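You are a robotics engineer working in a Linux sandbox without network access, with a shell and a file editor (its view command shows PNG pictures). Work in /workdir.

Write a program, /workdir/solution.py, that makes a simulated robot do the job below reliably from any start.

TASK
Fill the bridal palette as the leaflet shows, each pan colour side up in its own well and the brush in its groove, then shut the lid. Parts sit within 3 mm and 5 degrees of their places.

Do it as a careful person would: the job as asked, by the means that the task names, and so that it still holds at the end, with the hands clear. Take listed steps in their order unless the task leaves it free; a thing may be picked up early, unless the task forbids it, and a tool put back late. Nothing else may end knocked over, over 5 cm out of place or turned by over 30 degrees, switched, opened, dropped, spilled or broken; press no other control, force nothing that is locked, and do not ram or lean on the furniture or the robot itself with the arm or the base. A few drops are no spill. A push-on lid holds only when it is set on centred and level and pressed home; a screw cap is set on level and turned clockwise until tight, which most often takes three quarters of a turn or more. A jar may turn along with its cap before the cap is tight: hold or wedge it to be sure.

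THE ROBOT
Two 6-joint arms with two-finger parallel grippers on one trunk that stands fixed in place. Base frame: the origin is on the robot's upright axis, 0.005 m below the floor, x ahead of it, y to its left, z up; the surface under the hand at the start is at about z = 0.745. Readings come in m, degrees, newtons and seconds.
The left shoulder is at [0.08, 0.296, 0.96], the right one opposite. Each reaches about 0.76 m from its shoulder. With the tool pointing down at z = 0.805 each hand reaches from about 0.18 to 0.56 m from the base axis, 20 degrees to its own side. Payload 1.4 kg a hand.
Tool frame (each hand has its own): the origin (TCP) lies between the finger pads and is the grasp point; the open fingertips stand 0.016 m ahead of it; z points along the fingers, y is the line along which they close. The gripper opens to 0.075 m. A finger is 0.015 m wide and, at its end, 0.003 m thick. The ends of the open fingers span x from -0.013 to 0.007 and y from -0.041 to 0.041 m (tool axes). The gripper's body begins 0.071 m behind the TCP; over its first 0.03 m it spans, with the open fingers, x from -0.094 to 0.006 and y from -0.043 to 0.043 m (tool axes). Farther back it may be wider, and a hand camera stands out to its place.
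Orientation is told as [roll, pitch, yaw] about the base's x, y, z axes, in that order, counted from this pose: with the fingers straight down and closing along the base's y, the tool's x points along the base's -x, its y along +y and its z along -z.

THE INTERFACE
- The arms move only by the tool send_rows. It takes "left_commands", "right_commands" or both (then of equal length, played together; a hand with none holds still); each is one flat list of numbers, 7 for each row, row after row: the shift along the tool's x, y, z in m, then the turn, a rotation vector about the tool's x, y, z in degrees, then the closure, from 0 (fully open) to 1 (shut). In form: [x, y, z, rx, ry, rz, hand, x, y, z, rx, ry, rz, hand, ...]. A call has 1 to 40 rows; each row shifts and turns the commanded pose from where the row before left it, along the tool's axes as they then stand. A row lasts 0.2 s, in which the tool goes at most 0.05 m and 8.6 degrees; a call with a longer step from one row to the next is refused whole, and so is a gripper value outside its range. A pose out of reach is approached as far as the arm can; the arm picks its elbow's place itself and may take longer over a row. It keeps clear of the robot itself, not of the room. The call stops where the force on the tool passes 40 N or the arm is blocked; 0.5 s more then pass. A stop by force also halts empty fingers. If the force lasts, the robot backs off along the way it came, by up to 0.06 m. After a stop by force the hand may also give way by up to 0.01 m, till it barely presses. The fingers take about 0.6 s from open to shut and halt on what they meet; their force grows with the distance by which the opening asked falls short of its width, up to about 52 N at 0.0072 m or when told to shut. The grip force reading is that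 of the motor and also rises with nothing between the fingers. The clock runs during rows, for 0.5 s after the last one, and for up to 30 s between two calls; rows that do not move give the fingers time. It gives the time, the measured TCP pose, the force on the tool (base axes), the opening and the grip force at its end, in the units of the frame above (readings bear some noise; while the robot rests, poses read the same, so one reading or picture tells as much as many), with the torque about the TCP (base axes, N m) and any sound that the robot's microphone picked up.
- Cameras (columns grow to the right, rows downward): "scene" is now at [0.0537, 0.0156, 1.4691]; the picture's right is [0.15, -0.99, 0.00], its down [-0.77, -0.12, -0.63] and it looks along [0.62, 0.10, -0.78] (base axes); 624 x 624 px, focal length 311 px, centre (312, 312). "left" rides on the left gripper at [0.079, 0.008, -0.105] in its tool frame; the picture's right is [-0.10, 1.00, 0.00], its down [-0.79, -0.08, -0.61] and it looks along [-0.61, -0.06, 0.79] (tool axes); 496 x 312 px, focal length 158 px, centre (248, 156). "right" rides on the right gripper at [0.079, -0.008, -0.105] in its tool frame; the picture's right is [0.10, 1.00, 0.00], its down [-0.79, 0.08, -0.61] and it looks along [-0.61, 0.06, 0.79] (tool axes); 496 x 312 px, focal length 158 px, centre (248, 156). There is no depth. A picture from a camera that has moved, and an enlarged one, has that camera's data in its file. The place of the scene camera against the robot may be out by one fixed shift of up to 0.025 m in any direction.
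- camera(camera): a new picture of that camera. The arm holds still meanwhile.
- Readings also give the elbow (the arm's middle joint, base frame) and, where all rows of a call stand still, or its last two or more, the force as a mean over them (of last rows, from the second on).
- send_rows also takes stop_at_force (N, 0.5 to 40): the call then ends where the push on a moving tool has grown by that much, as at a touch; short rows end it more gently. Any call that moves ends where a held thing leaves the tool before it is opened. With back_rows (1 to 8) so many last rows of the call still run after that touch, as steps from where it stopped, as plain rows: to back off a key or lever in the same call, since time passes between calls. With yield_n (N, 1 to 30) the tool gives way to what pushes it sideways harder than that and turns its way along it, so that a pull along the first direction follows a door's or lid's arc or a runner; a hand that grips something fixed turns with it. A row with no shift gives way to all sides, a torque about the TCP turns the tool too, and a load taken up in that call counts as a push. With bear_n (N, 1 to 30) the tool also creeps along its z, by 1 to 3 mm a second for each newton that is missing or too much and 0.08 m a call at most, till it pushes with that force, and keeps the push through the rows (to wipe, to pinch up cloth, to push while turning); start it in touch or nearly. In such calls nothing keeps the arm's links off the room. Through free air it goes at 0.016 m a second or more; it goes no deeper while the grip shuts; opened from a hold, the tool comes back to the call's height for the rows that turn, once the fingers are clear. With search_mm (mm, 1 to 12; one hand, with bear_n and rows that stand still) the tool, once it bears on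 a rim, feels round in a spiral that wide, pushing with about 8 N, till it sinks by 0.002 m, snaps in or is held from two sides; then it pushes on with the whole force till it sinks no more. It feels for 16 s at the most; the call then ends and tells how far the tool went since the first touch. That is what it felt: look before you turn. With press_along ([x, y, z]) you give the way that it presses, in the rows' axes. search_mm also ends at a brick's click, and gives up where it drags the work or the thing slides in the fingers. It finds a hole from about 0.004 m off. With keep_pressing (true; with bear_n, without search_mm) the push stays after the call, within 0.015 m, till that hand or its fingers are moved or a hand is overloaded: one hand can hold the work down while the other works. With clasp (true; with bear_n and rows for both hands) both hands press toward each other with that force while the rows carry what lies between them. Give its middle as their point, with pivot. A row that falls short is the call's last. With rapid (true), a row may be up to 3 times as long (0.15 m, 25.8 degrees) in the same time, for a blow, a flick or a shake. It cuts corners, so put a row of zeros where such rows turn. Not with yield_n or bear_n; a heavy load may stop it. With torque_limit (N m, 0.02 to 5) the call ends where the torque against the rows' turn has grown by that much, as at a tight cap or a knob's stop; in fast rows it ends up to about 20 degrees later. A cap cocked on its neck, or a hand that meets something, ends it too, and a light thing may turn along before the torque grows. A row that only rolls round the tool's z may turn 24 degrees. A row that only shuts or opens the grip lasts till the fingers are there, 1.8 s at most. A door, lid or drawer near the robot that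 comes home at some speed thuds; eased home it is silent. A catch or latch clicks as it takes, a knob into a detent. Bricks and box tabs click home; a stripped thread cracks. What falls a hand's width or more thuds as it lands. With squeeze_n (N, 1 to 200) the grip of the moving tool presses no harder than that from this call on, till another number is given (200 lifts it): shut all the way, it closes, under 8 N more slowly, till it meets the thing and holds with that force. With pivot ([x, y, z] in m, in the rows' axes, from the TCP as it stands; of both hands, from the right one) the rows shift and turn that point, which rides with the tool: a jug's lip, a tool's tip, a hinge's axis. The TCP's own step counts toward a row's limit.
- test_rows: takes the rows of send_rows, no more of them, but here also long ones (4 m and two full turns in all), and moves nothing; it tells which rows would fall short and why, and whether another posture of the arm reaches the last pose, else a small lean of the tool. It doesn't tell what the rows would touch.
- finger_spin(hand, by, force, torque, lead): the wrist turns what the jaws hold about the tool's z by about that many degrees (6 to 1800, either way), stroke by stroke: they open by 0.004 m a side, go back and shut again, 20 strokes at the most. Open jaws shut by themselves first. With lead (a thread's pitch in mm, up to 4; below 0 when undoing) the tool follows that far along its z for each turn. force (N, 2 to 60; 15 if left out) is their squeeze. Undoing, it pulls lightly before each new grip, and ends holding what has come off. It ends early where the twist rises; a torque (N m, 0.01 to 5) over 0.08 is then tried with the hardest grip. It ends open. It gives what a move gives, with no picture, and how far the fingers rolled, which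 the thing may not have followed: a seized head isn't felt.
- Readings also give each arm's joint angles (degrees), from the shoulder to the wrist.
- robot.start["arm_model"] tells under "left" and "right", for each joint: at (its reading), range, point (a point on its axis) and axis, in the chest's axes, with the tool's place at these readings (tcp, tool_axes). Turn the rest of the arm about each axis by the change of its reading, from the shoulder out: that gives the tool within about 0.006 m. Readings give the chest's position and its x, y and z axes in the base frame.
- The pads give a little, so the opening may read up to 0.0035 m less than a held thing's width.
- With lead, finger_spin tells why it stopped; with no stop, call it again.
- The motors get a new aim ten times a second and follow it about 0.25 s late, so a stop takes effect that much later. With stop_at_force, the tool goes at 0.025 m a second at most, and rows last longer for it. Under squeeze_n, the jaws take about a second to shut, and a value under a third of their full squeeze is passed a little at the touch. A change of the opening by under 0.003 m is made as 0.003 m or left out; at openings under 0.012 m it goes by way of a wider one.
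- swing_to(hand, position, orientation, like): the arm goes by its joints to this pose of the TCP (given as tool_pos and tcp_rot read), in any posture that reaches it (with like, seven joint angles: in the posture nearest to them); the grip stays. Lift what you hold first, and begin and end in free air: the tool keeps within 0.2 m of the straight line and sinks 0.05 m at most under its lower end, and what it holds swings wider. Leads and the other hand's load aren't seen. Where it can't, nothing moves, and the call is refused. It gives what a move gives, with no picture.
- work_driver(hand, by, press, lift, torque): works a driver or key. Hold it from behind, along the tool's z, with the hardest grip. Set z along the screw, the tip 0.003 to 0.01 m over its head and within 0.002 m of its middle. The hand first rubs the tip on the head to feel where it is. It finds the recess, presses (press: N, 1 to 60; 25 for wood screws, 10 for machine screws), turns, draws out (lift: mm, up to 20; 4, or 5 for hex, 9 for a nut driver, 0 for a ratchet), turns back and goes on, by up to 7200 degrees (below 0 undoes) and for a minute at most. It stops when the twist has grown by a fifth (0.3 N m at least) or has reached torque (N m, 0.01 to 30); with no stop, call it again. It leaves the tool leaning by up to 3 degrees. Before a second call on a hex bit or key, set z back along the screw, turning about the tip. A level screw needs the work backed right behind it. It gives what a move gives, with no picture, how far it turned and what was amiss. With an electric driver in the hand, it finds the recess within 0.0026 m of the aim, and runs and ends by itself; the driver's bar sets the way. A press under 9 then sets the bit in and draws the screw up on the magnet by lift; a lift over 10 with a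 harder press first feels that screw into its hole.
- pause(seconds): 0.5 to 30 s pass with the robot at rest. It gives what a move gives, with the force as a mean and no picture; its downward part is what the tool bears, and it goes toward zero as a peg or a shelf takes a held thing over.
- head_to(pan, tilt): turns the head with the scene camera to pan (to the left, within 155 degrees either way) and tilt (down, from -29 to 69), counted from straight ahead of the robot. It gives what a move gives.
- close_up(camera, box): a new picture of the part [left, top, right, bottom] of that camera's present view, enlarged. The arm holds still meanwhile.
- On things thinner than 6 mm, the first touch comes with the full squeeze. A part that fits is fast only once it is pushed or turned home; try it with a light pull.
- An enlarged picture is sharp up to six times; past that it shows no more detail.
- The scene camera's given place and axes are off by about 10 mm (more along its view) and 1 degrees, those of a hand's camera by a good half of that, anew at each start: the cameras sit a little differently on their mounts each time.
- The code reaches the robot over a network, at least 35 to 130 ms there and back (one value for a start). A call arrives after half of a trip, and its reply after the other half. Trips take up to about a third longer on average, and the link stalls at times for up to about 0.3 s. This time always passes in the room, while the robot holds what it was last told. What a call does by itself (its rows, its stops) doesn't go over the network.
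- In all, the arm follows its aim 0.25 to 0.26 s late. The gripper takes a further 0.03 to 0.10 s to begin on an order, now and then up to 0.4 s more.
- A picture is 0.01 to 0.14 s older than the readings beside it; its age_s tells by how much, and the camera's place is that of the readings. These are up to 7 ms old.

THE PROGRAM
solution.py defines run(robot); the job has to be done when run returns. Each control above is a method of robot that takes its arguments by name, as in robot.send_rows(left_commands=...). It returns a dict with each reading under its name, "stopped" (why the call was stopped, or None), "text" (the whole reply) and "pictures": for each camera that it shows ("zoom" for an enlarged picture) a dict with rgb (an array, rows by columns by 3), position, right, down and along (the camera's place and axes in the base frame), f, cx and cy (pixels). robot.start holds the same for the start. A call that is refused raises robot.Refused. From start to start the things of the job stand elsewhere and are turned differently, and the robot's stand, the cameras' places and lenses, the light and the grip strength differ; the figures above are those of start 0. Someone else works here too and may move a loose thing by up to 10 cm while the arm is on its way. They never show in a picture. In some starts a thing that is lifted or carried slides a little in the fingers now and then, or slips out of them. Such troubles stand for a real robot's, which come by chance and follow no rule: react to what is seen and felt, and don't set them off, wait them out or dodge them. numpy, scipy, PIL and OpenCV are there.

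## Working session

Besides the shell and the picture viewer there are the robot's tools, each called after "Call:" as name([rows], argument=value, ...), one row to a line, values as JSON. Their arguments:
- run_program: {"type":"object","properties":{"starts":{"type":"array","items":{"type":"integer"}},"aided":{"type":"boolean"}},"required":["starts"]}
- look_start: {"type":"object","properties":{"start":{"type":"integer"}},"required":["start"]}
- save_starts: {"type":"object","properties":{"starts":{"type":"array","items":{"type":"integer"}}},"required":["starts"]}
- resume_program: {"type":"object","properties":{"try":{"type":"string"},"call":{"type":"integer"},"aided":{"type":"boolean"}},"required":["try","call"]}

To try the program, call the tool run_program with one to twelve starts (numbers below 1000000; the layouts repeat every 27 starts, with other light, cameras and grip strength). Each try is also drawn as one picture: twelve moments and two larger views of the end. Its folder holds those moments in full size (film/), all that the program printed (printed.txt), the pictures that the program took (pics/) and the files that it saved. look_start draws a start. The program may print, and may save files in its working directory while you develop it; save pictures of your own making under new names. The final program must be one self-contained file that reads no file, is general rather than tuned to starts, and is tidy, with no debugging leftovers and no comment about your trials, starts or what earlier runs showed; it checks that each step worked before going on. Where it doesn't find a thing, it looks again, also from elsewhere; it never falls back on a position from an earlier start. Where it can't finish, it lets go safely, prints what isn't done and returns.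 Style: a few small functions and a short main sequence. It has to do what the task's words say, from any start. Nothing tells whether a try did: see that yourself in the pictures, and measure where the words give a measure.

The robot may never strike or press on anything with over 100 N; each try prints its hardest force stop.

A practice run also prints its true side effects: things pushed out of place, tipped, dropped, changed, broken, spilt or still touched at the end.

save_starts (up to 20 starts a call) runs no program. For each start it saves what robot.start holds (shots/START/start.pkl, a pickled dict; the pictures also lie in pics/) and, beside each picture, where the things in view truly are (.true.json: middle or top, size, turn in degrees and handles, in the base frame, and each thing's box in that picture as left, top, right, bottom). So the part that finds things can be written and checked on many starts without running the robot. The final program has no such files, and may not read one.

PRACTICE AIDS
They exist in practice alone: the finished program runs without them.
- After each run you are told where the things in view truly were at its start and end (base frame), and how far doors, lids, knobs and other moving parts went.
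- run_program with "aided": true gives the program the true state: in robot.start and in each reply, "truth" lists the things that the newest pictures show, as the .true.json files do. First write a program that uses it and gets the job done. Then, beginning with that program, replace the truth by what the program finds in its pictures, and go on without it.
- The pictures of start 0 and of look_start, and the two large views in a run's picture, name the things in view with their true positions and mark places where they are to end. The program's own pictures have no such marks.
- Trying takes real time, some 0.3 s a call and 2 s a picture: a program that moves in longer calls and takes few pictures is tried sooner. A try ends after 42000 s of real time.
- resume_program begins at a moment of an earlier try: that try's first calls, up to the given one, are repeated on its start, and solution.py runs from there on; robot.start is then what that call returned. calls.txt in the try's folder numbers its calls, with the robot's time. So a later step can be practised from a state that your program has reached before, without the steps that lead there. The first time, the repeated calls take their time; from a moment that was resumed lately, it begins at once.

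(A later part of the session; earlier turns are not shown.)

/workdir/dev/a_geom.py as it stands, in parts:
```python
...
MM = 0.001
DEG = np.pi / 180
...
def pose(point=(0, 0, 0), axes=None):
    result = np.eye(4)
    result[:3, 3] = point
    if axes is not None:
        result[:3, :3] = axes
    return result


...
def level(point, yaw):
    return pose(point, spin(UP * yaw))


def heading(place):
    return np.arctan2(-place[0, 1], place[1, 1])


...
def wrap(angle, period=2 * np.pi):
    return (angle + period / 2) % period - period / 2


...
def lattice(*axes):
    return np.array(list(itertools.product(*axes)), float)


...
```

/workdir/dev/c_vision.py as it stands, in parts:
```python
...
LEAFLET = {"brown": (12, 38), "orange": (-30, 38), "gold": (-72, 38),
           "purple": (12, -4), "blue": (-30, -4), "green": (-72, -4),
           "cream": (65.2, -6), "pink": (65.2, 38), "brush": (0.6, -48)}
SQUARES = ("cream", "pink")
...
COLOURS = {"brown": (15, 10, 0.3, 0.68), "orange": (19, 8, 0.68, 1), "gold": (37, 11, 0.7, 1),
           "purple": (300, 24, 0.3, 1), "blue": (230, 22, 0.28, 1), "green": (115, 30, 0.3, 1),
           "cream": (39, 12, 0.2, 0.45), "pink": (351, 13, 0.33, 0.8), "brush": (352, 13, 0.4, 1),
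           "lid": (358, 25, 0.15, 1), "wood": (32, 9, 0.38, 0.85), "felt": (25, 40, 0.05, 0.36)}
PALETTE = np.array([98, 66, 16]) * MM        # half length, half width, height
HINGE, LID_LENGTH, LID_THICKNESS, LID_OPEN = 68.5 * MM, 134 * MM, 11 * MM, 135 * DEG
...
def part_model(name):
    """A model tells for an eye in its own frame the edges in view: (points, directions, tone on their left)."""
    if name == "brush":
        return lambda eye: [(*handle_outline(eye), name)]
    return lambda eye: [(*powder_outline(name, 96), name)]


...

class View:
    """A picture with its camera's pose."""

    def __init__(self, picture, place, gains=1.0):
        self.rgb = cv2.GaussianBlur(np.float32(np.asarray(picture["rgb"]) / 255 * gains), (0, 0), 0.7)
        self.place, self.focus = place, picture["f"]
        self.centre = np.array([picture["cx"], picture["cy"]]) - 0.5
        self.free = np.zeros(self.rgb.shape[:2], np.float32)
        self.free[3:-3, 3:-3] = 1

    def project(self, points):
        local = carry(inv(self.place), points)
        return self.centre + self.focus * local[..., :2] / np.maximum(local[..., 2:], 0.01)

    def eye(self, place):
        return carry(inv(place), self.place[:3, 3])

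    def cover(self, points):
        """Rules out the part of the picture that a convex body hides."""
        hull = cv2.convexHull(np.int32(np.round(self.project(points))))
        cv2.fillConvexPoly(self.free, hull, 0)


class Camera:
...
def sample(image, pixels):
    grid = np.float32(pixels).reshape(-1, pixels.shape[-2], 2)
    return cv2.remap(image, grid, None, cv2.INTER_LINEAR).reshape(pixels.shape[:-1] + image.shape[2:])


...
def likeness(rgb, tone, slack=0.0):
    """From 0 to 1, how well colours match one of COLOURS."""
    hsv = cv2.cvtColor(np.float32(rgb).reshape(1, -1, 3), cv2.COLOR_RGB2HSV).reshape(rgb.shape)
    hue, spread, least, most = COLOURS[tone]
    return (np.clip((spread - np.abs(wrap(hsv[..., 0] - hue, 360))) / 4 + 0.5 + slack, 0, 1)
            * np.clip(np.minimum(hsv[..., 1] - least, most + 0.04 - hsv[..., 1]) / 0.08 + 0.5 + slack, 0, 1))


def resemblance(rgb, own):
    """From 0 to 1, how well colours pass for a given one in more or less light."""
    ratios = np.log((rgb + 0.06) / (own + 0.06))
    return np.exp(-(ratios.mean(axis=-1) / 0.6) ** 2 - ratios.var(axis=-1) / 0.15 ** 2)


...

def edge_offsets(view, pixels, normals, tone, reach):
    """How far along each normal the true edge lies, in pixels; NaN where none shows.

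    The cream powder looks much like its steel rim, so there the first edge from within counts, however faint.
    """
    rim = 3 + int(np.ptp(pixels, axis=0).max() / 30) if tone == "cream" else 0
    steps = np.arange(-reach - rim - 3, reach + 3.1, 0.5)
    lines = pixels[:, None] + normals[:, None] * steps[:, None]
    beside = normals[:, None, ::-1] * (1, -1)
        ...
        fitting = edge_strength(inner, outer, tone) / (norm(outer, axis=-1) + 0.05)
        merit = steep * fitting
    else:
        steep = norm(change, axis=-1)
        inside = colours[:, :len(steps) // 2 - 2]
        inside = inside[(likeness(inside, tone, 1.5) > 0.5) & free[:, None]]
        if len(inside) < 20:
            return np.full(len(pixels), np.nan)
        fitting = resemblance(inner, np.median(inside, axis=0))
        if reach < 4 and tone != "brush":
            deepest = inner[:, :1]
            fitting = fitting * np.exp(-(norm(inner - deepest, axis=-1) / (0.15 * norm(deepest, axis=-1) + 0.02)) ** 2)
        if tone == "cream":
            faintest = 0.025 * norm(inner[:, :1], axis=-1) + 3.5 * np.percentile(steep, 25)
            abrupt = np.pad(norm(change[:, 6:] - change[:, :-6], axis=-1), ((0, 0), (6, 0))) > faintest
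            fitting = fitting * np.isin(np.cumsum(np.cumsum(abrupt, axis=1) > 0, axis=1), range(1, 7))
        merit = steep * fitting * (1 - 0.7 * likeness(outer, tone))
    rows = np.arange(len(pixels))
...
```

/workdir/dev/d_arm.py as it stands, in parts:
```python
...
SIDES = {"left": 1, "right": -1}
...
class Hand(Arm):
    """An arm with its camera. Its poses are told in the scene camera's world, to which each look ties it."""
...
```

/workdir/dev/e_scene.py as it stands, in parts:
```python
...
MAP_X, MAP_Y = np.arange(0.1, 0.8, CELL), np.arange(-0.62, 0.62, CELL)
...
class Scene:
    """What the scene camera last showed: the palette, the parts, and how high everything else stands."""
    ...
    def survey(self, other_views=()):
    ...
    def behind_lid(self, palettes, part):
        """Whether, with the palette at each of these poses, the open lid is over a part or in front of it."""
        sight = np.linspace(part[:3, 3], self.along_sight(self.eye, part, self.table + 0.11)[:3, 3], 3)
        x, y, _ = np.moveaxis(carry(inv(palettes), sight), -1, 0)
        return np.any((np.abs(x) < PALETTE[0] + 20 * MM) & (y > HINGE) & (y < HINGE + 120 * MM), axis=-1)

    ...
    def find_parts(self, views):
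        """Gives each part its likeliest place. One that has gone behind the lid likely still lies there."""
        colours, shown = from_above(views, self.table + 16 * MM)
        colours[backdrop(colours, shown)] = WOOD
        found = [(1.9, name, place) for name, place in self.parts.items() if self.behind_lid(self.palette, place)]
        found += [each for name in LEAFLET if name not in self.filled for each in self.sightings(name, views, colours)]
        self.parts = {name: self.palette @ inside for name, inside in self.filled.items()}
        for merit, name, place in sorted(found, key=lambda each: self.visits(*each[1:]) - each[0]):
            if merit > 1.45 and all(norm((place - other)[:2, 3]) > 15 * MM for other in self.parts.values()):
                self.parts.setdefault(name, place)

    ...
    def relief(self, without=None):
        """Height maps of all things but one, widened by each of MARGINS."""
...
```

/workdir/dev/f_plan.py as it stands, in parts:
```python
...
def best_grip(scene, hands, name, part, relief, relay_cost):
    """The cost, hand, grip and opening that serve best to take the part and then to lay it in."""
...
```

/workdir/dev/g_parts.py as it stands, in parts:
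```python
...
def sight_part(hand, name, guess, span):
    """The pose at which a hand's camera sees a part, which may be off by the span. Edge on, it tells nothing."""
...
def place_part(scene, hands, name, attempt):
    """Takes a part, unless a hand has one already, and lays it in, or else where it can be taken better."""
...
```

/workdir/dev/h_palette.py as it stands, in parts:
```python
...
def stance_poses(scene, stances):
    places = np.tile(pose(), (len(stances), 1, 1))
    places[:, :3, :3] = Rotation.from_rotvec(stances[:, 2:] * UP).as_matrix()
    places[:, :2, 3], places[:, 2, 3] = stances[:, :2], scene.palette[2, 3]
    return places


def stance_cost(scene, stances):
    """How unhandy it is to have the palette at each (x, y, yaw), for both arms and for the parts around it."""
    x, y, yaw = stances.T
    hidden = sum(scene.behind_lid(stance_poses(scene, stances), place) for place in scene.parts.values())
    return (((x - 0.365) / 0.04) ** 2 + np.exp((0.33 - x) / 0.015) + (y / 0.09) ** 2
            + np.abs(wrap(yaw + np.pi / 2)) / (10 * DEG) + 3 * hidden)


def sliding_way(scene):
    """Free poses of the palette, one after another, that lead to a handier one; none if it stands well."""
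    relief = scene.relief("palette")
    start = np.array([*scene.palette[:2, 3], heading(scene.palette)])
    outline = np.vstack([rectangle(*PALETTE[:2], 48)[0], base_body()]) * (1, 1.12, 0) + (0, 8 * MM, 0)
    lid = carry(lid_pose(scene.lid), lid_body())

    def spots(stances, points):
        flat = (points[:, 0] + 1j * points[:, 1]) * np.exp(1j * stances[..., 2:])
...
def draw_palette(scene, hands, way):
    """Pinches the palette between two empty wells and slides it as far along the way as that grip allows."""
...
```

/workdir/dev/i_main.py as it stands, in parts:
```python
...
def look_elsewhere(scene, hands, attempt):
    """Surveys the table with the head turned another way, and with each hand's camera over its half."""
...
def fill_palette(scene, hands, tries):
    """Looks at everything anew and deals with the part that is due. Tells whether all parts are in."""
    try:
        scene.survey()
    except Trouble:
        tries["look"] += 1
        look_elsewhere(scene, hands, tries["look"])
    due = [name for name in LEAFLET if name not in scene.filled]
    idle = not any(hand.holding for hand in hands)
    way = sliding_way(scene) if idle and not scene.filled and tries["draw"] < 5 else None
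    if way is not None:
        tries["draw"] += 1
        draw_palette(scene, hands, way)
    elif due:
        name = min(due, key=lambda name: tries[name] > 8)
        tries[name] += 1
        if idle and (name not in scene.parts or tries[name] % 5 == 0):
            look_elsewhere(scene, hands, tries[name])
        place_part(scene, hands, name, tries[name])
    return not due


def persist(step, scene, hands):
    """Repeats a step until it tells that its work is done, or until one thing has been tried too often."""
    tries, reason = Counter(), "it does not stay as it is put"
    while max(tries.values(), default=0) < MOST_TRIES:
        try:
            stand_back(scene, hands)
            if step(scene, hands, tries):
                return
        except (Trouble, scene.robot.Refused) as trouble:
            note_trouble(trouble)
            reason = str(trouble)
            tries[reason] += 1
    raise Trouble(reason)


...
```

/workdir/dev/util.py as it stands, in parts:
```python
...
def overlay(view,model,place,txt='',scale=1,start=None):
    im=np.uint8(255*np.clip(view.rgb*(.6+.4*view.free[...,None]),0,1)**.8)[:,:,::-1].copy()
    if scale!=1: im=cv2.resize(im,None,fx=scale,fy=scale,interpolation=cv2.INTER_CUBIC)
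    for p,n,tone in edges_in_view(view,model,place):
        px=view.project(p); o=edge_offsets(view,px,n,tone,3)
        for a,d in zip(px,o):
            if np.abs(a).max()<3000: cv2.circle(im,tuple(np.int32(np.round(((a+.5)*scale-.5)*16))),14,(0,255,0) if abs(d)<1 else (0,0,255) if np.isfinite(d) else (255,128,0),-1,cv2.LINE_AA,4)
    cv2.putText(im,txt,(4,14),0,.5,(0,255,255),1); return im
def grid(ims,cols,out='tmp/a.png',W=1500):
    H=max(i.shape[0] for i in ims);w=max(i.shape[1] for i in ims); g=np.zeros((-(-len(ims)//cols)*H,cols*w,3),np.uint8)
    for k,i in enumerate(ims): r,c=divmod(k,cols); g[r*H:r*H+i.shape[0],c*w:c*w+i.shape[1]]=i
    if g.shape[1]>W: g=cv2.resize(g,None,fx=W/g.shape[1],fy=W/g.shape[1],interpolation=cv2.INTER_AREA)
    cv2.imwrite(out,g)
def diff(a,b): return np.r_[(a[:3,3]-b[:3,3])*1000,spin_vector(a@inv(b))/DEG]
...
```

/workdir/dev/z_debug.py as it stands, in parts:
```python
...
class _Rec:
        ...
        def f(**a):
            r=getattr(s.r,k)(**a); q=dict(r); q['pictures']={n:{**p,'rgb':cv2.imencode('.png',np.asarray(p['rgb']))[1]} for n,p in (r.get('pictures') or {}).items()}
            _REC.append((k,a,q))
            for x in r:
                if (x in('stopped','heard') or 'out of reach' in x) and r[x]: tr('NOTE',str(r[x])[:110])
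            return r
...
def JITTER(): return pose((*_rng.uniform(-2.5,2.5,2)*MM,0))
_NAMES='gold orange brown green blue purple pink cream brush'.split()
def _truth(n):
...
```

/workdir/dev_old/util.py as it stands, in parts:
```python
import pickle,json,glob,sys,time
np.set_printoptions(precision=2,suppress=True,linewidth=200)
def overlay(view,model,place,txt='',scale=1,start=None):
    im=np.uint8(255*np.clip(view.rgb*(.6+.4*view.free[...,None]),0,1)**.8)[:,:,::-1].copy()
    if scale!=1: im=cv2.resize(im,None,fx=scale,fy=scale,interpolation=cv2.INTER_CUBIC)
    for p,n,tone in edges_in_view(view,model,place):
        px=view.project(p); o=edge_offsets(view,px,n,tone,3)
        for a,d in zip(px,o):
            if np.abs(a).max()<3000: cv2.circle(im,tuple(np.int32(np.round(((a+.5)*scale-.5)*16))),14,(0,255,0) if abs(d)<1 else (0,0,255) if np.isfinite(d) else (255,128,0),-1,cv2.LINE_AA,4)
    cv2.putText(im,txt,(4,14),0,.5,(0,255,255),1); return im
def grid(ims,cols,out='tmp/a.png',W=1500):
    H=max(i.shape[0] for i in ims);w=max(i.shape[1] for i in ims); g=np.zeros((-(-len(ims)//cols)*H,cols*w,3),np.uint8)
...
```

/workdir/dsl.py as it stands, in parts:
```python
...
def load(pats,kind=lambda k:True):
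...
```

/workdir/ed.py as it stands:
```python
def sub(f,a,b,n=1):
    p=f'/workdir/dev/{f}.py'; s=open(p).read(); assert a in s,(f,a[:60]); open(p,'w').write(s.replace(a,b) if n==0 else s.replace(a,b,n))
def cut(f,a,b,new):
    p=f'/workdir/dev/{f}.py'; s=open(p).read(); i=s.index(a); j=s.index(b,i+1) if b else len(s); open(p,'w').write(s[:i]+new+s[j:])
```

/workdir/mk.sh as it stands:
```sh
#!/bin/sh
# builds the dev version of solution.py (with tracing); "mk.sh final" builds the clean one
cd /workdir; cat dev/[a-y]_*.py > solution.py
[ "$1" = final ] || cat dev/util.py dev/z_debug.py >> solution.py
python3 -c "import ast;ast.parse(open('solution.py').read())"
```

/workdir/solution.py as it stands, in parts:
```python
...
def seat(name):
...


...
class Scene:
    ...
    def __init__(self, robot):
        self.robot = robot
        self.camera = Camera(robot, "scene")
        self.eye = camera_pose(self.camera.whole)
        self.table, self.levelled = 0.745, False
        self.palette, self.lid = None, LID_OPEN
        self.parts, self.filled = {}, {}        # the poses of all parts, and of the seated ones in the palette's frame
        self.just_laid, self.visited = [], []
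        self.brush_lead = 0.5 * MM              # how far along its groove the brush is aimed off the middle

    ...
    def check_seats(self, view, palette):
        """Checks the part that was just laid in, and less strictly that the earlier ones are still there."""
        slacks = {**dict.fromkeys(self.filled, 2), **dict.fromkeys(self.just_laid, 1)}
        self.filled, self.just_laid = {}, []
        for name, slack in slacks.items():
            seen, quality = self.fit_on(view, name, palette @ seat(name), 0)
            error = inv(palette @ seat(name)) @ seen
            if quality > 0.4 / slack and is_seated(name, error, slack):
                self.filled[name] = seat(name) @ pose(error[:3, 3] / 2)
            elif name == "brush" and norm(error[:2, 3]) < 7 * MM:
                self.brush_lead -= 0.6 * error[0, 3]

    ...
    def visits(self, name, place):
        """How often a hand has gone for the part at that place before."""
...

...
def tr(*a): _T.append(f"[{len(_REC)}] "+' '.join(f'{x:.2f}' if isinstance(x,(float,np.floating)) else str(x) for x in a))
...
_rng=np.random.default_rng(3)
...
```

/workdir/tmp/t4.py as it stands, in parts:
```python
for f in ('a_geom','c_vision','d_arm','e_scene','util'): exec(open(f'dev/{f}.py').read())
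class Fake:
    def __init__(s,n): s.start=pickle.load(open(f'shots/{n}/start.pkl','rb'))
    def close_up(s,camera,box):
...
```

View /workdir/tmp/a.png

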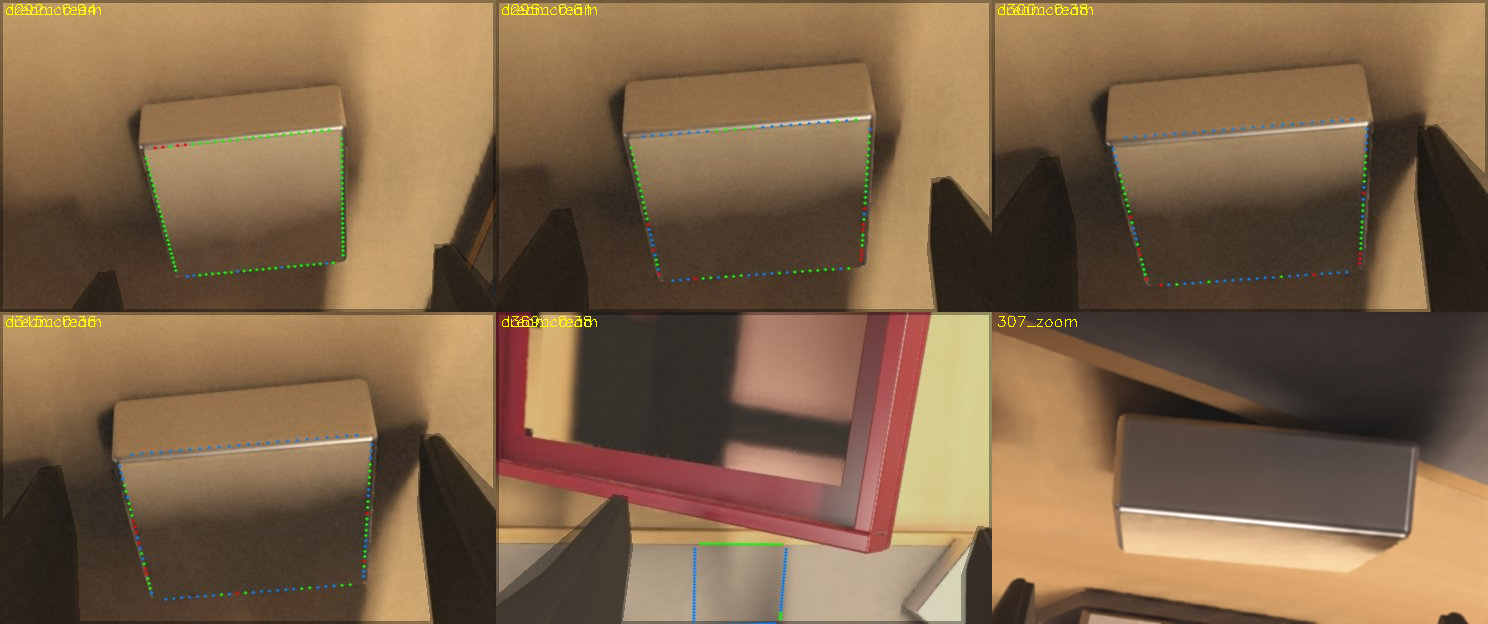

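Call:
save_starts(starts=[120,121,122,123,124,125,126,127,128,129,130,131,132,133,134,135,136,137,138,139])

```text
shots/120: start.pkl, pics/000_scene.true.json, pics/000_right.true.json, pics/000_left.true.json
shots/121: start.pkl, pics/000_scene.true.json, pics/000_right.true.json, pics/000_left.true.json
shots/122: start.pkl, pics/000_scene.true.json, pics/000_right.true.json, pics/000_left.true.json
shots/123: start.pkl, pics/000_scene.true.json, pics/000_right.true.json, pics/000_left.true.json
shots/124: start.pkl, pics/000_scene.true.json, pics/000_right.true.json, pics/000_left.true.json
shots/125: start.pkl, pics/000_scene.true.json, pics/000_right.true.json, pics/000_left.true.json
shots/126: start.pkl, pics/000_scene.true.json, pics/000_right.true.json, pics/000_left.true.json
shots/127: start.pkl, pics/000_scene.true.json, pics/000_right.true.json, pics/000_left.true.json
shots/128: start.pkl, pics/000_scene.true.json, pics/000_right.true.json, pics/000_left.true.json
shots/129: start.pkl, pics/000_scene.true.json, pics/000_right.true.json, pics/000_left.true.json
shots/130: start.pkl, pics/000_scene.true.json, pics/000_right.true.json, pics/000_left.true.json
shots/131: start.pkl, pics/000_scene.true.json, pics/000_right.true.json, pics/000_left.true.json
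shots/132: start.pkl, pics/000_scene.true.json, pics/000_right.true.json, pics/000_left.true.json
shots/133: start.pkl, pics/000_scene.true.json, pics/000_right.true.json, pics/000_left.true.json
shots/134: start.pkl, pics/000_scene.true.json, pics/000_right.true.json, pics/000_left.true.json
shots/135: start.pkl, pics/000_scene.true.json, pics/000_right.true.json, pics/000_left.true.json
shots/136: start.pkl, pics/000_scene.true.json, pics/000_right.true.json, pics/000_left.true.json
shots/137: start.pkl, pics/000_scene.true.json, pics/000_right.true.json, pics/000_left.true.json
shots/138: start.pkl, pics/000_scene.true.json, pics/000_right.true.json, pics/000_left.true.json
shots/139: start.pkl, pics/000_scene.true.json, pics/000_right.true.json, pics/000_left.true.json
```

Call:
save_starts(starts=[140,141,142,143,144,145,146,147,148,149,150,151,152,153,154,155,156,157,158,159])

```text
shots/140: start.pkl, pics/000_scene.true.json, pics/000_right.true.json, pics/000_left.true.json
shots/141: start.pkl, pics/000_scene.true.json, pics/000_right.true.json, pics/000_left.true.json
shots/142: start.pkl, pics/000_scene.true.json, pics/000_right.true.json, pics/000_left.true.json
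shots/143: start.pkl, pics/000_scene.true.json, pics/000_right.true.json, pics/000_left.true.json
shots/144: start.pkl, pics/000_scene.true.json, pics/000_right.true.json, pics/000_left.true.json
shots/145: start.pkl, pics/000_scene.true.json, pics/000_right.true.json, pics/000_left.true.json
shots/146: start.pkl, pics/000_scene.true.json, pics/000_right.true.json, pics/000_left.true.json
shots/147: start.pkl, pics/000_scene.true.json, pics/000_right.true.json, pics/000_left.true.json
shots/148: start.pkl, pics/000_scene.true.json, pics/000_right.true.json, pics/000_left.true.json
shots/149: start.pkl, pics/000_scene.true.json, pics/000_right.true.json, pics/000_left.true.json
shots/150: start.pkl, pics/000_scene.true.json, pics/000_right.true.json, pics/000_left.true.json
shots/151: start.pkl, pics/000_scene.true.json, pics/000_right.true.json, pics/000_left.true.json
shots/152: start.pkl, pics/000_scene.true.json, pics/000_right.true.json, pics/000_left.true.json
shots/153: start.pkl, pics/000_scene.true.json, pics/000_right.true.json, pics/000_left.true.json
shots/154: start.pkl, pics/000_scene.true.json, pics/000_right.true.json, pics/000_left.true.json
shots/155: start.pkl, pics/000_scene.true.json, pics/000_right.true.json, pics/000_left.true.json
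shots/156: start.pkl, pics/000_scene.true.json, pics/000_right.true.json, pics/000_left.true.json
shots/157: start.pkl, pics/000_scene.true.json, pics/000_right.true.json, pics/000_left.true.json
shots/158: start.pkl, pics/000_scene.true.json, pics/000_right.true.json, pics/000_left.true.json
shots/159: start.pkl, pics/000_scene.true.json, pics/000_right.true.json, pics/000_left.true.json
```

Call:
save_starts(starts=[160,161,162,163,164,165,166,167,168,169,170,171,172,173,174,175,176,177,178,28])

```text
shots/160: start.pkl, pics/000_scene.true.json, pics/000_right.true.json, pics/000_left.true.json
shots/161: start.pkl, pics/000_scene.true.json, pics/000_right.true.json, pics/000_left.true.json
shots/162: start.pkl, pics/000_scene.true.json, pics/000_right.true.json, pics/000_left.true.json
shots/163: start.pkl, pics/000_scene.true.json, pics/000_right.true.json, pics/000_left.true.json
shots/164: start.pkl, pics/000_scene.true.json, pics/000_right.true.json, pics/000_left.true.json
shots/165: start.pkl, pics/000_scene.true.json, pics/000_right.true.json, pics/000_left.true.json
shots/166: start.pkl, pics/000_scene.true.json, pics/000_right.true.json, pics/000_left.true.json
shots/167: start.pkl, pics/000_scene.true.json, pics/000_right.true.json, pics/000_left.true.json
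shots/168: start.pkl, pics/000_scene.true.json, pics/000_right.true.json, pics/000_left.true.json
shots/169: start.pkl, pics/000_scene.true.json, pics/000_right.true.json, pics/000_left.true.json
shots/170: start.pkl, pics/000_scene.true.json, pics/000_right.true.json, pics/000_left.true.json
shots/171: start.pkl, pics/000_scene.true.json, pics/000_right.true.json, pics/000_left.true.json
shots/172: start.pkl, pics/000_scene.true.json, pics/000_right.true.json, pics/000_left.true.json
shots/173: start.pkl, pics/000_scene.true.json, pics/000_right.true.json, pics/000_left.true.json
shots/174: start.pkl, pics/000_scene.true.json, pics/000_right.true.json, pics/000_left.true.json
shots/175: start.pkl, pics/000_scene.true.json, pics/000_right.true.json, pics/000_left.true.json
shots/176: start.pkl, pics/000_scene.true.json, pics/000_right.true.json, pics/000_left.true.json
shots/177: start.pkl, pics/000_scene.true.json, pics/000_right.true.json, pics/000_left.true.json
shots/178: start.pkl, pics/000_scene.true.json, pics/000_right.true.json, pics/000_left.true.json
shots/28: start.pkl, pics/000_scene.true.json, pics/000_right.true.json, pics/000_left.true.json
```

```bash
cd /workdir && python3 -c "
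import json
t=json.load(open('shots/100/pics/000_scene.true.json'))
t=t if isinstance(t,list) else list(t.values())[-1]
print(t[1]); print([x['name'] for x in t])"; cat tmp/coarse.py | head -40
```

```text
{'name': 'eyeshadow pan', 'centre': [0.61, -0.334, 0.755], 'size': [0.032, 0.032, 0.012], 'yaw': -134.0, 'tilt': 23, 'foot_top_z': [0.74, 0.769], 'box': [390, 310, 402, 319]}
['bridal palette', 'eyeshadow pan', 'eyeshadow pan', 'eyeshadow pan', 'eyeshadow pan', 'eyeshadow pan', 'eyeshadow pan', 'blusher pan', 'highlighter pan', 'eyeshadow brush', 'brush board', 'palette lid', 'pan board']
import sys; sys.path.insert(0,'.')
exec(open('dsl.py').read())
import os
def pic(r): p=dict(r['pictures']['zoom']); p['rgb']=cv2.imdecode(p['rgb'],1); return p
if not os.path.exists('tmp/maps.pkl'):
    M=[]
    for d in sorted(glob.glob('runs/01[145]_*')):
        s,rec=pickle.load(open(d+'/rec.pkl','rb'))
        class R: start=s
        sc=Scene(R); n=0; lastk=None
        for l in open(d+'/trace.txt'):
            if ' survey ' not in l: continue
            i=int(l[1:l.index(']')]); j=i-1
            while rec[j-1][0]=='close_up' and rec[j-1][1]['camera']=='scene': j-=1
            w=l.split('pal')[1].replace('[',' ').replace(']',' ').replace(',',' ').split(); P=level(np.array(w[:3],float),float(w[3])*DEG); k=l.split('filled')[1].split()[0]
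            if k==lastk and n>1: continue
            lastk=k; n+=1
            vs=[View(p,camera_pose(p),sc.camera.gains) for p in (pic(rec[j][2]),pic(rec[j+1][2]))]
            M.append((d[5:]+':'+str(i),k,P,*from_above(vs,P[2,3])))
    pickle.dump(M,open('tmp/maps.pkl','wb'))
M=pickle.load(open('tmp/maps.pkl','rb'))[::2]
def L0(c): return -np.clip(2*c.max(2)-c.min(2),.3,.8)
def L1(c): return -np.clip(2*c.max(2)-c.min(2),.5,.9)
def L2(c): return -np.clip(np.maximum(3*np.ptp(c,axis=2),c.max(2)),.45,.85)
for nm,L,ww in [('old',L0,2),('old',L0,6),('L1',L1,6),('L2',L2,2),('L2',L2,6),('L2',L2,20)]:
    R=[]
    for tag,k,P,c,shown in M:
        c=c.copy(); c[~shown|(MAP_X<.22)[:,None]]=WOOD
        wells=[(carry(seat(n),body(n,-2*MM)),-ww) for n in list(LEAFLET)[:-1]]
        F=matches(L(c),[(base_body(14*MM)-(0,14*MM,0),-1),(base_body(),1),*wells],np.arange(0,360,4)*DEG,P[2,3],3)
        ok=[norm((g-P)[:2,3])<.03 and abs(wrap(heading(g)-heading(P)))<.15 for g,_ in F]
        R.append(round(max([s for (g,s),o in zip(F,ok) if o]+[0])/max([s for (g,s),o in zip(F,ok) if not o]+[.01]),2))
    print(nm,ww,len(R),np.sort(R)[:8],np.median(R))
```

```bash
cd /workdir && rm -f tmp/a.png; cat > tmp/col.py <<'E'
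exec(open('dsl.py').read())
N='gold orange brown green blue purple pink cream brush'.split()
rows={n:[] for n in N}; G=[]
for d in sorted(glob.glob('shots/*'),key=lambda d:int(d[6:])):
    s=pickle.load(open(d+'/start.pkl','rb'))
    class R: start=s
    t=json.load(open(d+'/pics/000_scene.true.json')); t=t if isinstance(t,list) else list(t.values())[-1]
    P=[x for x in t if x['name'].endswith((' pan','w brush'))]
    cams=[Camera(R,c) for c in('scene','left','right')]; G.append(np.r_[int(d[6:]),np.concatenate([c.gains for c in cams])])
    if len(P)!=9: continue
    raw=np.asarray(s['pictures']['scene']['rgb']); v=View(s['pictures']['scene'],pose(),cams[0].gains)
    for n,x in zip(N,P):
        l,tp,r,b=x['box']; c=np.array([(l+r)/2-.5,tp+(b-tp)*(.5 if n=='brush' else .42)-.5])
        px=c+lattice((-1.5,0,1.5),(-1.5,0,1.5))*(n!='brush'); col=sample(v.rgb,px)
        hsv=cv2.cvtColor(np.median(col,0)[None,None],cv2.COLOR_RGB2HSV).ravel()
        crop=cv2.resize(cv2.getRectSubPix(raw,(24,24),tuple(c)),(72,72),interpolation=cv2.INTER_CUBIC)[:,:,::-1].copy()
        cv2.putText(crop,d[6:],(1,9),0,.33,(255,255,0))
        rows[n].append((likeness(col,n).mean(),int(d[6:]),hsv,crop))
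ims=[]
for n in N:
    R=sorted(rows[n],key=lambda r:r[0]); H=np.array([r[2] for r in R]); H[:,0]=COLOURS[n][0]+wrap(H[:,0]-COLOURS[n][0],360)
    print(n,len(R),'h',np.percentile(H[:,0],[0,3,50,97,100]).round(),'s',np.percentile(H[:,1],[0,3,50,97,100]).round(2),'v',np.percentile(H[:,2],[0,50,100]).round(2),'bad',sum(r[0]<.5 for r in R))
    ims+=[r[3] for r in R[:14]]
grid(ims,14)
G=np.array(G); print(np.nanpercentile(G[:,1:],[0,50,100],axis=0).round(2),G[np.isnan(G).any(1),0])
E
python3 tmp/col.py
```

```text
Traceback (most recent call last):
  File "/workdir/tmp/col.py", line 13, in <module>
    l,tp,r,b=x['box']; c=np.array([(l+r)/2-.5,tp+(b-tp)*(.5 if n=='brush' else .42)-.5])
             ~^^^^^^^
KeyError: 'box'
```

View /workdir/tmp/a.png

```text
The path /workdir/tmp/a.png does not exist. Please provide a valid path.
```

```bash
cd /workdir && sed -i "s/^        l,tp,r,b=x/        if 'box' not in x: continue\n        l,tp,r,b=x/" tmp/col.py && python3 tmp/col.py
```

```text
gold 94 h [23. 32. 37. 41. 45.] s [0.61 0.69 0.82 0.86 0.87] v [0.52 0.77 0.88] bad 3
orange 102 h [16. 18. 19. 22. 26.] s [0.56 0.74 0.8  0.82 0.83] v [0.65 0.88 0.98] bad 1
brown 90 h [16. 16. 18. 20. 21.] s [0.5  0.52 0.55 0.58 0.59] v [0.37 0.41 0.45] bad 0
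green 97 h [ 10. 106. 113. 116. 117.] s [0.43 0.47 0.54 0.56 0.57] v [0.27 0.52 0.6 ] bad 1
blue 92 h [227. 228. 230. 233. 275.] s [0.14 0.39 0.52 0.56 0.57] v [0.26 0.55 0.61] bad 2
purple 97 h [295. 297. 301. 311. 355.] s [0.19 0.41 0.5  0.52 0.55] v [0.21 0.49 0.58] bad 2
pink 101 h [350. 350. 352. 356. 371.] s [0.35 0.44 0.54 0.57 0.59] v [0.49 0.95 1.09] bad 0
cream 93 h [32. 34. 37. 41. 56.] s [0.23 0.34 0.37 0.41 0.43] v [0.77 0.93 1.07] bad 1
brush 97 h [351. 353. 355. 386. 391.] s [0.15 0.29 0.57 0.61 0.62] v [0.19 0.79 0.94] bad 5
[[0.77 0.74 0.68 0.84 0.84 0.75 0.81 0.8  0.73]
 [1.08 1.06 1.01 1.09 1.1  1.05 1.13 1.11 1.07]
 [1.39 1.4  1.31 1.5  1.52 1.48 1.81 1.7  1.9 ]] []
```

View /workdir/tmp/a.png

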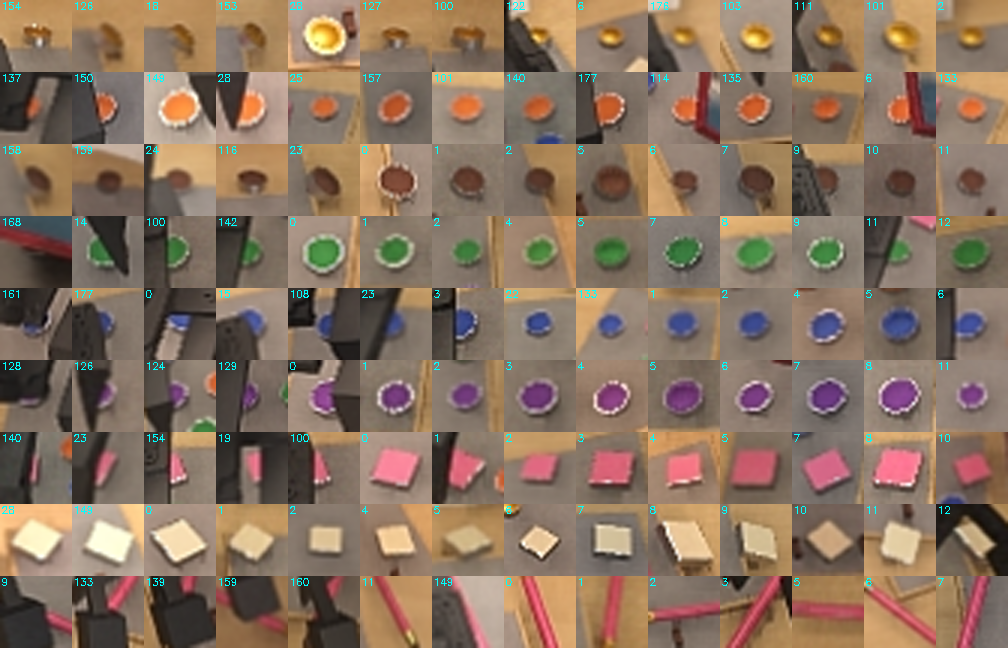

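```bash
cd /workdir && cat tmp/ev.py && python3 - <<'E'
from ed import *
sub('c_vision','''class View:
''','''def balanced(rgb, gains):
    """Colours from 0 to about 1. Where glare has clipped the red, it is restored as far as any warm colour has it."""
    colours = np.float32(rgb / 255 * gains)
    red, green, blue = np.moveaxis(colours, -1, 0)
    red += np.clip((rgb[..., 0] - 240.0) / 10, 0, 1) * np.maximum(0, blue + (green - blue) / 0.63 - red)
    return colours


class View:
''')
sub('c_vision','np.float32(np.asarray(picture["rgb"]) / 255 * gains)','balanced(np.asarray(picture["rgb"]), gains)')
E
cat > tmp/sv2.py <<'E'
exec(open('dsl.py').read())
# re-runs the surveys of recorded runs: weakest true merit, strongest false merit
def pic(r): p=dict(r['pictures']['zoom']); p['rgb']=cv2.imdecode(p['rgb'],1); return {'pictures':{'zoom':p}}
for d in sys.argv[1:]:
    st,rec=pickle.load(open(d+'/rec.pkl','rb')); L=[x[2] for x in rec if x[1].get('camera')=='scene' and x[0]=='close_up']
    class R:
        start=st
        def close_up(**k): return pic(L.pop(0))
    s=Scene(R); f=s.sightings; M={}
    def g(n,*a): r=list(f(n,*a)); M[n]=sorted([x[0] for x in r]+[0,0])[::-1]; return r
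    s.sightings=g; o=d[5:]
    for k in range(2):
        try: s.survey()
        except Exception: break
        o+=' |'+''.join(f' {n} {M[n][0]:.2f}/{M[n][1]:.2f}' for n in M if M[n][0]<1.9 or M[n][1]>M[n][0]-.5)
    if len(o)>18: print(o)
E
python3 tmp/sv2.py runs/02[2-4]*
```

```text
exec(open('dsl.py').read())
# re-evaluates hand-camera fits on recorded pictures; shows the worst
class H:
    holding=None; place=np.eye(4)
    def look(s,p): return s.v
    def correct(s,p): pass
_fit=fit; F=[]
def fit(v,m,*a): r=_fit(v,m,*a); F.append((r[1],m,r[0])); return r
R={}; W=[]
for e in load(sys.argv[2:],lambda k:sys.argv[1] in('all',k) or (sys.argv[1]=='parts' and k!='pal')):
    h=H(); h.v=e['view']; h.mount=h.v.place; F.clear()
    try:
        if e['kind']=='pal':
            class S: palette=e['guess']; filled=e['filled']; lid=LID_OPEN
            sight_palette(S,h,None,e['span'])
        else: sight_part(h,e['kind'],e['guess'],e['span'])
    except Trouble: pass
    if not F: continue
    q,m,X=max(F,key=lambda x:x[0]); k=e['kind']+('W' if e['span']>.02 else ''); R.setdefault(k,[]).append(q); W.append((q,k,e['tag'],overlay(h.v,m,X,f"{e['tag']} {k} {q:.2f}"))); W.sort(key=lambda x:x[0]); del W[60:]
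for k,v in sorted(R.items()): print(k,len(v),np.percentile(v,[0,3,10,50]),"low",int((np.array(v)<.6).sum()))
seen=set(); ims=[]
for q,k,t,im in W:
    if (k,t.split(':')[0]) not in seen: seen.add((k,t.split(':')[0])); ims.append(im)
grid(ims[:9],3)
022_start13 | | gold 1.75/0.00
022_start18 | gold 1.83/0.00 brush 2.25/1.91 | gold 1.78/0.00 brush 2.34/1.96
023_start19 | gold 1.67/0.00 cream 2.25/1.88 brush 2.34/2.31 | gold 1.57/0.00 brush 2.44/2.44
023_start21 | brush 2.32/2.09 | brush 2.39/2.19
023_start26 | cream 2.24/1.98 brush 1.88/1.73 | brush 2.03/1.73
024_start28 | gold 1.58/0.00 | gold 1.48/0.00
024_start35 | cream 2.25/2.01 |
024_start48 | brush 2.28/2.00 | brush 2.29/2.04
024_start53 | brush 1.88/1.73 | brush 2.33/2.17
```

```bash
cd /workdir && rm -f tmp/a.png; cat > tmp/sv3.py <<'E'
exec(open('dsl.py').read())
def pic(r): p=dict(r['pictures']['zoom']); p['rgb']=cv2.imdecode(p['rgb'],1); return {'pictures':{'zoom':p}}
ims=[]
for d in sys.argv[2:]:
    st,rec=pickle.load(open(d+'/rec.pkl','rb')); L=[x[2] for x in rec if x[1].get('camera')=='scene' and x[0]=='close_up']
    class R:
        start=st
        def close_up(**k): return pic(L.pop(0))
    s=Scene(R); f=s.fit_on; sg=s.sightings
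    def fo(v,n,g,t):
        X,q=f(v,n,g,t)
        if n==sys.argv[1]:
            print(d[5:],round(q,2),end=' '); c=np.int32(v.project(X[:3,3]))*5; cr=lambda im:im[max(0,c[1]-110):c[1]+110,max(0,c[0]-110):c[0]+110]
            ims.append(cr(overlay(v,part_model(n),X,scale=5))); ims.append(cr(cv2.cvtColor(cv2.resize(np.uint8(255*likeness(v.rgb,n)),None,fx=5,fy=5),8)))
        return X,q
    def g(n,*a):
        r=list(sg(n,*a))
        if n==sys.argv[1]: print([round(float(x[0]),2) for x in r])
        return r
    s.fit_on=fo; s.sightings=g; s.survey()
grid(ims,6)
E
python3 tmp/sv3.py gold runs/024_start28 runs/023_start19 runs/022_start18 runs/022_start13 runs/024_start29 runs/024_start27
```

```text
024_start28 0.6 [1.58]
023_start19 0.93 [1.67]
022_start18 0.91 [1.83]
022_start13 0.81 [2.01]
024_start29 0.93 [2.25]
024_start27 0.66 [1.95]
```

View /workdir/tmp/a.png

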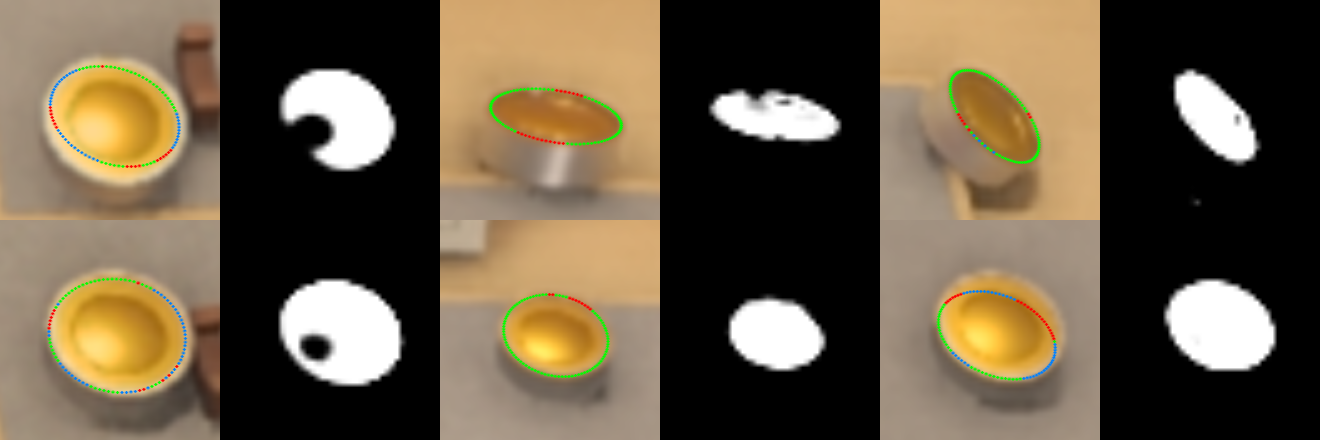

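```bash
cd /workdir && cat > tmp/ev2.py <<'E'
import os
src=open('dsl.py').read(); exec(src)
c=open('dev/c_vision.py').read(); c=c[c.index('def edge_offsets'):c.index('def fit(')]
old='resemblance(inner, np.median(inside, axis=0))'
V={'med':old,'mean':'resemblance(inner, np.mean(inside, axis=0))','two':'np.max([resemblance(inner, own) for own in np.percentile(inside, (20, 50, 85), axis=0)], axis=0)'}
E=list(load(sys.argv[2:],lambda k:k==sys.argv[1]))
class H:
    holding=None; place=np.eye(4)
    def look(s,p): return s.v
_fit=fit; F=[]
def fit(v,m,*a): r=_fit(v,m,*a); F.append(r); return r
for nm in os.environ.get('V','med mean two').split():
    exec(c.replace(old,V[nm])); R=[]; bad=[]
    for e in E:
        h=H(); h.v=e['view']; h.mount=h.v.place; F.clear()
        try: X=sight_part(h,e['kind'],e['guess'],e['span'])
        except Trouble: bad.append(e['tag']); continue
        if F and e['span']<.01: d=diff(X,e['guess']); R.append(([q for p,q in F if p is X][0],norm(d[:3]),norm(d[3:])))
    R=np.array(R); print(nm,len(R),'q',np.percentile(R[:,0],[0,3,10,50]),'shift',np.percentile(R[:,1],[50,90,97]),'turn',np.percentile(R[:,2],[50,90,97]),bad)
E
(V=med python3 tmp/ev2.py cream 'runs/02[34]*' & V=mean python3 tmp/ev2.py cream 'runs/02[34]*'; wait; V=two python3 tmp/ev2.py cream 'runs/02[34]*')
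```

```text
mean 133 q [0.48 0.54 0.63 0.8 ] shift [1.48 3.28 5.49] turn [0.68 1.75 3.23] ['023_26:276', '024_28:369']
med 128 q [0.43 0.48 0.56 0.8 ] shift [1.64 3.4  5.58] turn [0.7  1.79 4.6 ] ['023_26:276', '024_28:369', '024_53:300', '024_53:315', '024_53:334', '024_53:364', '024_53:379']
two 133 q [0.52 0.59 0.67 0.8 ] shift [1.49 3.27 5.71] turn [0.66 1.75 3.21] ['023_26:276', '024_28:369']
```

```bash
cd /workdir && for k in gold pink brown brush; do echo $k; (V=med python3 tmp/ev2.py $k 'runs/02[34]*' & V=two python3 tmp/ev2.py $k 'runs/02[34]*'; wait); done
```

```text
gold
med 88 q [0.6  0.64 0.68 0.86] shift [1.33 2.42 2.78] turn [0.23 1.43 1.54] []
two 88 q [0.59 0.62 0.65 0.83] shift [1.35 2.58 2.89] turn [0.24 1.4  1.55] []
pink
med 106 q [0.74 0.81 0.88 0.97] shift [1.37 3.17 4.47] turn [0.37 1.25 1.62] []
two 106 q [0.77 0.84 0.9  0.97] shift [1.3  3.08 4.47] turn [0.4  1.34 1.73] []
brown
med 120 q [0.77 0.82 0.87 0.99] shift [1.19 2.59 4.3 ] turn [0.12 0.35 0.58] []
two 120 q [0.51 0.77 0.82 0.98] shift [1.22 2.59 4.3 ] turn [0.13 0.42 1.85] []
brush
med 101 q [0.7  0.74 0.77 0.9 ] shift [1.84 5.17 7.27] turn [0.62 2.84 3.75] []
two 101 q [0.7  0.74 0.78 0.9 ] shift [1.84 5.19 8.22] turn [0.64 2.74 3.79] []
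```

```bash
cd /workdir && python3 - <<'E'
from ed import *
sub('c_vision','''        fitting = resemblance(inner, np.median(inside, axis=0))
''','''        shades = np.percentile(inside, (20, 50, 85) if tone == "cream" else (50,), axis=0)
        fitting = np.max([resemblance(inner, shade) for shade in shades], axis=0)
''')
sub('e_scene','merit > 1.45','merit > 1.2')
E
cat > tmp/gap.py <<'E'
exec(open('dsl.py').read())
class R: start=pickle.load(open('shots/28/start.pkl','rb'))
s=Scene(R); H=[Hand(R,k) for k in SIDES]; s.table=.735; s.ground=np.full((len(MAP_X),len(MAP_Y)),s.table,np.float32)
for py in (.05,-.06):
  s.palette=level((.37,py,.751),-np.pi/2); print('palette y',py,'gaps -40 0 20 35 50 65 80')
  for x in (.5,.55,.6,.65,.69):
    row=[]
    for gap in (-40,0,20,35,50,65,80):
        c=[best_grip(s,H,'cream',level((x,py-.098-gap*MM,.755),a*DEG),s.relief(),3)[0] for a in (0,30,60)]; row.append(f'{min(c):.0f}-{max(c):.0f}')
    print(x,*row,sep='\t')
E
python3 tmp/gap.py
```

```text
palette y 0.05 gaps -40 0 20 35 50 65 80
0.5	32-34	18-19	4-13	1-3	1-1	1-1	0-1
0.55	24-38	17-21	4-17	1-6	1-3	1-1	0-1
0.6	18-71	6-38	4-31	2-7	1-1	1-1	1-1
0.65	5-223	4-222	4-222	4-222	4-4	4-4	3-4
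0.69	5-223	5-223	4-121	4-121	4-7	4-7	4-6
palette y -0.06 gaps -40 0 20 35 50 65 80
0.5	32-34	18-19	3-12	1-3	1-1	1-1	0-0
0.55	24-28	12-15	2-12	1-2	1-2	1-1	0-0
0.6	1-31	1-20	1-20	1-7	0-1	0-1	0-1
0.65	4-222	2-121	2-121	2-121	2-4	1-4	1-4
0.69	4-121	4-121	4-121	4-121	4-7	4-8	4-8
```

```bash
cd /workdir && python3 - <<'E'
from ed import *
cut('h_palette','''    hidden = sum(''','def sliding_way','''    palettes = stance_poses(scene, stances)
    costs = ((x - 0.365) / 0.04) ** 2 + np.exp((0.33 - x) / 0.015) + (y / 0.09) ** 2
    for name, place in scene.parts.items():
        if name not in scene.filled:
            aside, behind = (inv(palettes) @ place)[:, :2, 3].T
            barred = (np.abs(aside) < PALETTE[0] + 45 * MM) & (behind > HINGE) & (name in (*SQUARES, "brush"))
            costs += 3 * scene.behind_lid(palettes, place) + 3 * barred
    return costs + np.abs(wrap(yaw + np.pi / 2)) / (10 * DEG)


''')
cut('i_main','''    due = [name''','def persist','''    due = [name for name in LEAFLET if name not in scene.filled]
    if not due:
        return True
    name = min(due, key=lambda name: tries[name] > 8)
    idle = not any(hand.holding for hand in hands)
    may_draw = idle and tries["draw"] < 6 and (not scene.filled or tries[name] == 3)
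    way = sliding_way(scene) if may_draw else None
    if way is not None:
        tries["draw"] += 1
        draw_palette(scene, hands, way)
    else:
        tries[name] += 1
        if idle and (name not in scene.parts or tries[name] % 5 == 0):
            look_elsewhere(scene, hands, tries[name])
        place_part(scene, hands, name, tries[name])
    return False


''')
E
cat > tmp/st.py <<'E'
exec(open('dsl.py').read())
def pic(r): p=dict(r['pictures']['zoom']); p['rgb']=cv2.imdecode(p['rgb'],1); return {'pictures':{'zoom':p}}
for d in sys.argv[1:]:
    st,rec=pickle.load(open(d+'/rec.pkl','rb')); L=[x[2] for x in rec if x[1].get('camera')=='scene' and x[0]=='close_up']
    class R:
        start=st
        def close_up(**k): return pic(L.pop(0))
    s=Scene(R)
    try: s.survey()
    except Exception: continue
    t=time.time(); w=sliding_way(s); old=[l for l in open(d+'/trace.txt') if 'DRAW' in l]
    if w is not None: print(d[9:],w[-1][:2,3].round(3).tolist(),round(heading(w[-1])/DEG),stance_cost(s,np.array([[*w[-1][:2,3],heading(w[-1])]])).round(1),'old',old[0][13:35] if old else '')
E
python3 tmp/st.py runs/02[2-4]*
```

```text
start13 [0.37, -0.08] -90 [0.9] old [0.37, -0.08] -90.00 v
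start14 [0.37, -0.052] -90 [0.4] old 0.37, -0.052] -90.00 v
start15 [0.37, -0.116] -96 [2.4] old 0.37, -0.122] -90.00 v
start16 [0.37, -0.071] -90 [0.7] old 0.37, -0.071] -90.36 v
start17 [0.37, -0.14] -92 [2.7] old 0.37, -0.14] -92.02 vi
start18 [0.37, 0.007] -90 [0.1] old 0.37, 0.007] -90.00 vi
start19 [0.37, -0.023] -90 [0.2] old 0.37, -0.023] -90.00 v
start20 [0.37, 0.025] -90 [0.2] old [0.37, 0.025] -90.00 v
start21 [0.37, -0.021] -90 [0.1] old 0.37, -0.021] -90.00 v
start23 [0.37, 0.087] -90 [1.] old 0.37, 0.069] -90.00 vi
start24 [0.37, 0.023] -90 [0.2] old 0.37, 0.029] -90.00 vi
start25 [0.37, -0.001] -90 [0.1] old 0.37, -0.001] -90.00 v
start26 [0.38, 0.051] -90 [0.5] old 0.37, 0.051] -90.00 vi
start20 [0.37, 0.025] -90 [0.2] old [0.37, 0.025] -90.00 v
start27 [0.37, 0.051] -90 [0.4] old [0.37, 0.051] -90.00 v
start28 [0.37, 0.079] -90 [0.9] old [0.36, 0.055] -90.00 v
start29 [0.37, 0.002] -90 [0.1] old [0.37, 0.002] -90.00 v
start35 [0.37, 0.016] -90 [0.1] old [0.37, 0.016] -90.00 v
start44 [0.37, -0.135] -91 [2.5] old [0.37, -0.135] -91.22 
start48 [0.37, -0.021] -90 [0.1] old [0.37, -0.021] -90.00 
start53 [0.37, 0.048] -90 [0.4] old [0.37, 0.048] -90.00 v
```

```bash
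cd /workdir && python3 - <<'E'
from ed import *
sub('e_scene','self.brush_lead = 0.5 * MM ','self.brush_lead = 1.1 * MM ')
sub('e_scene','''        slacks = {**dict.fromkeys(self.filled, 2), **dict.fromkeys(self.just_laid, 1)}
''','''        slacks = dict.fromkeys(self.filled, 2)
        slacks.update({name: min(2, 1 + self.visits(name, self.palette @ seat(name)) / 6) for name in self.just_laid})
''')
E
./mk.sh; cat >> solution.py <<'E'
_si=Scene.__init__
def _i(s,r): _si(s,r); s.brush_lead=(3.8 if _rng.random()<.5 else -1.8)*MM; tr('NOTE lead',s.brush_lead*1000)
Scene.__init__=_i
E
```

```text
(no output)
```

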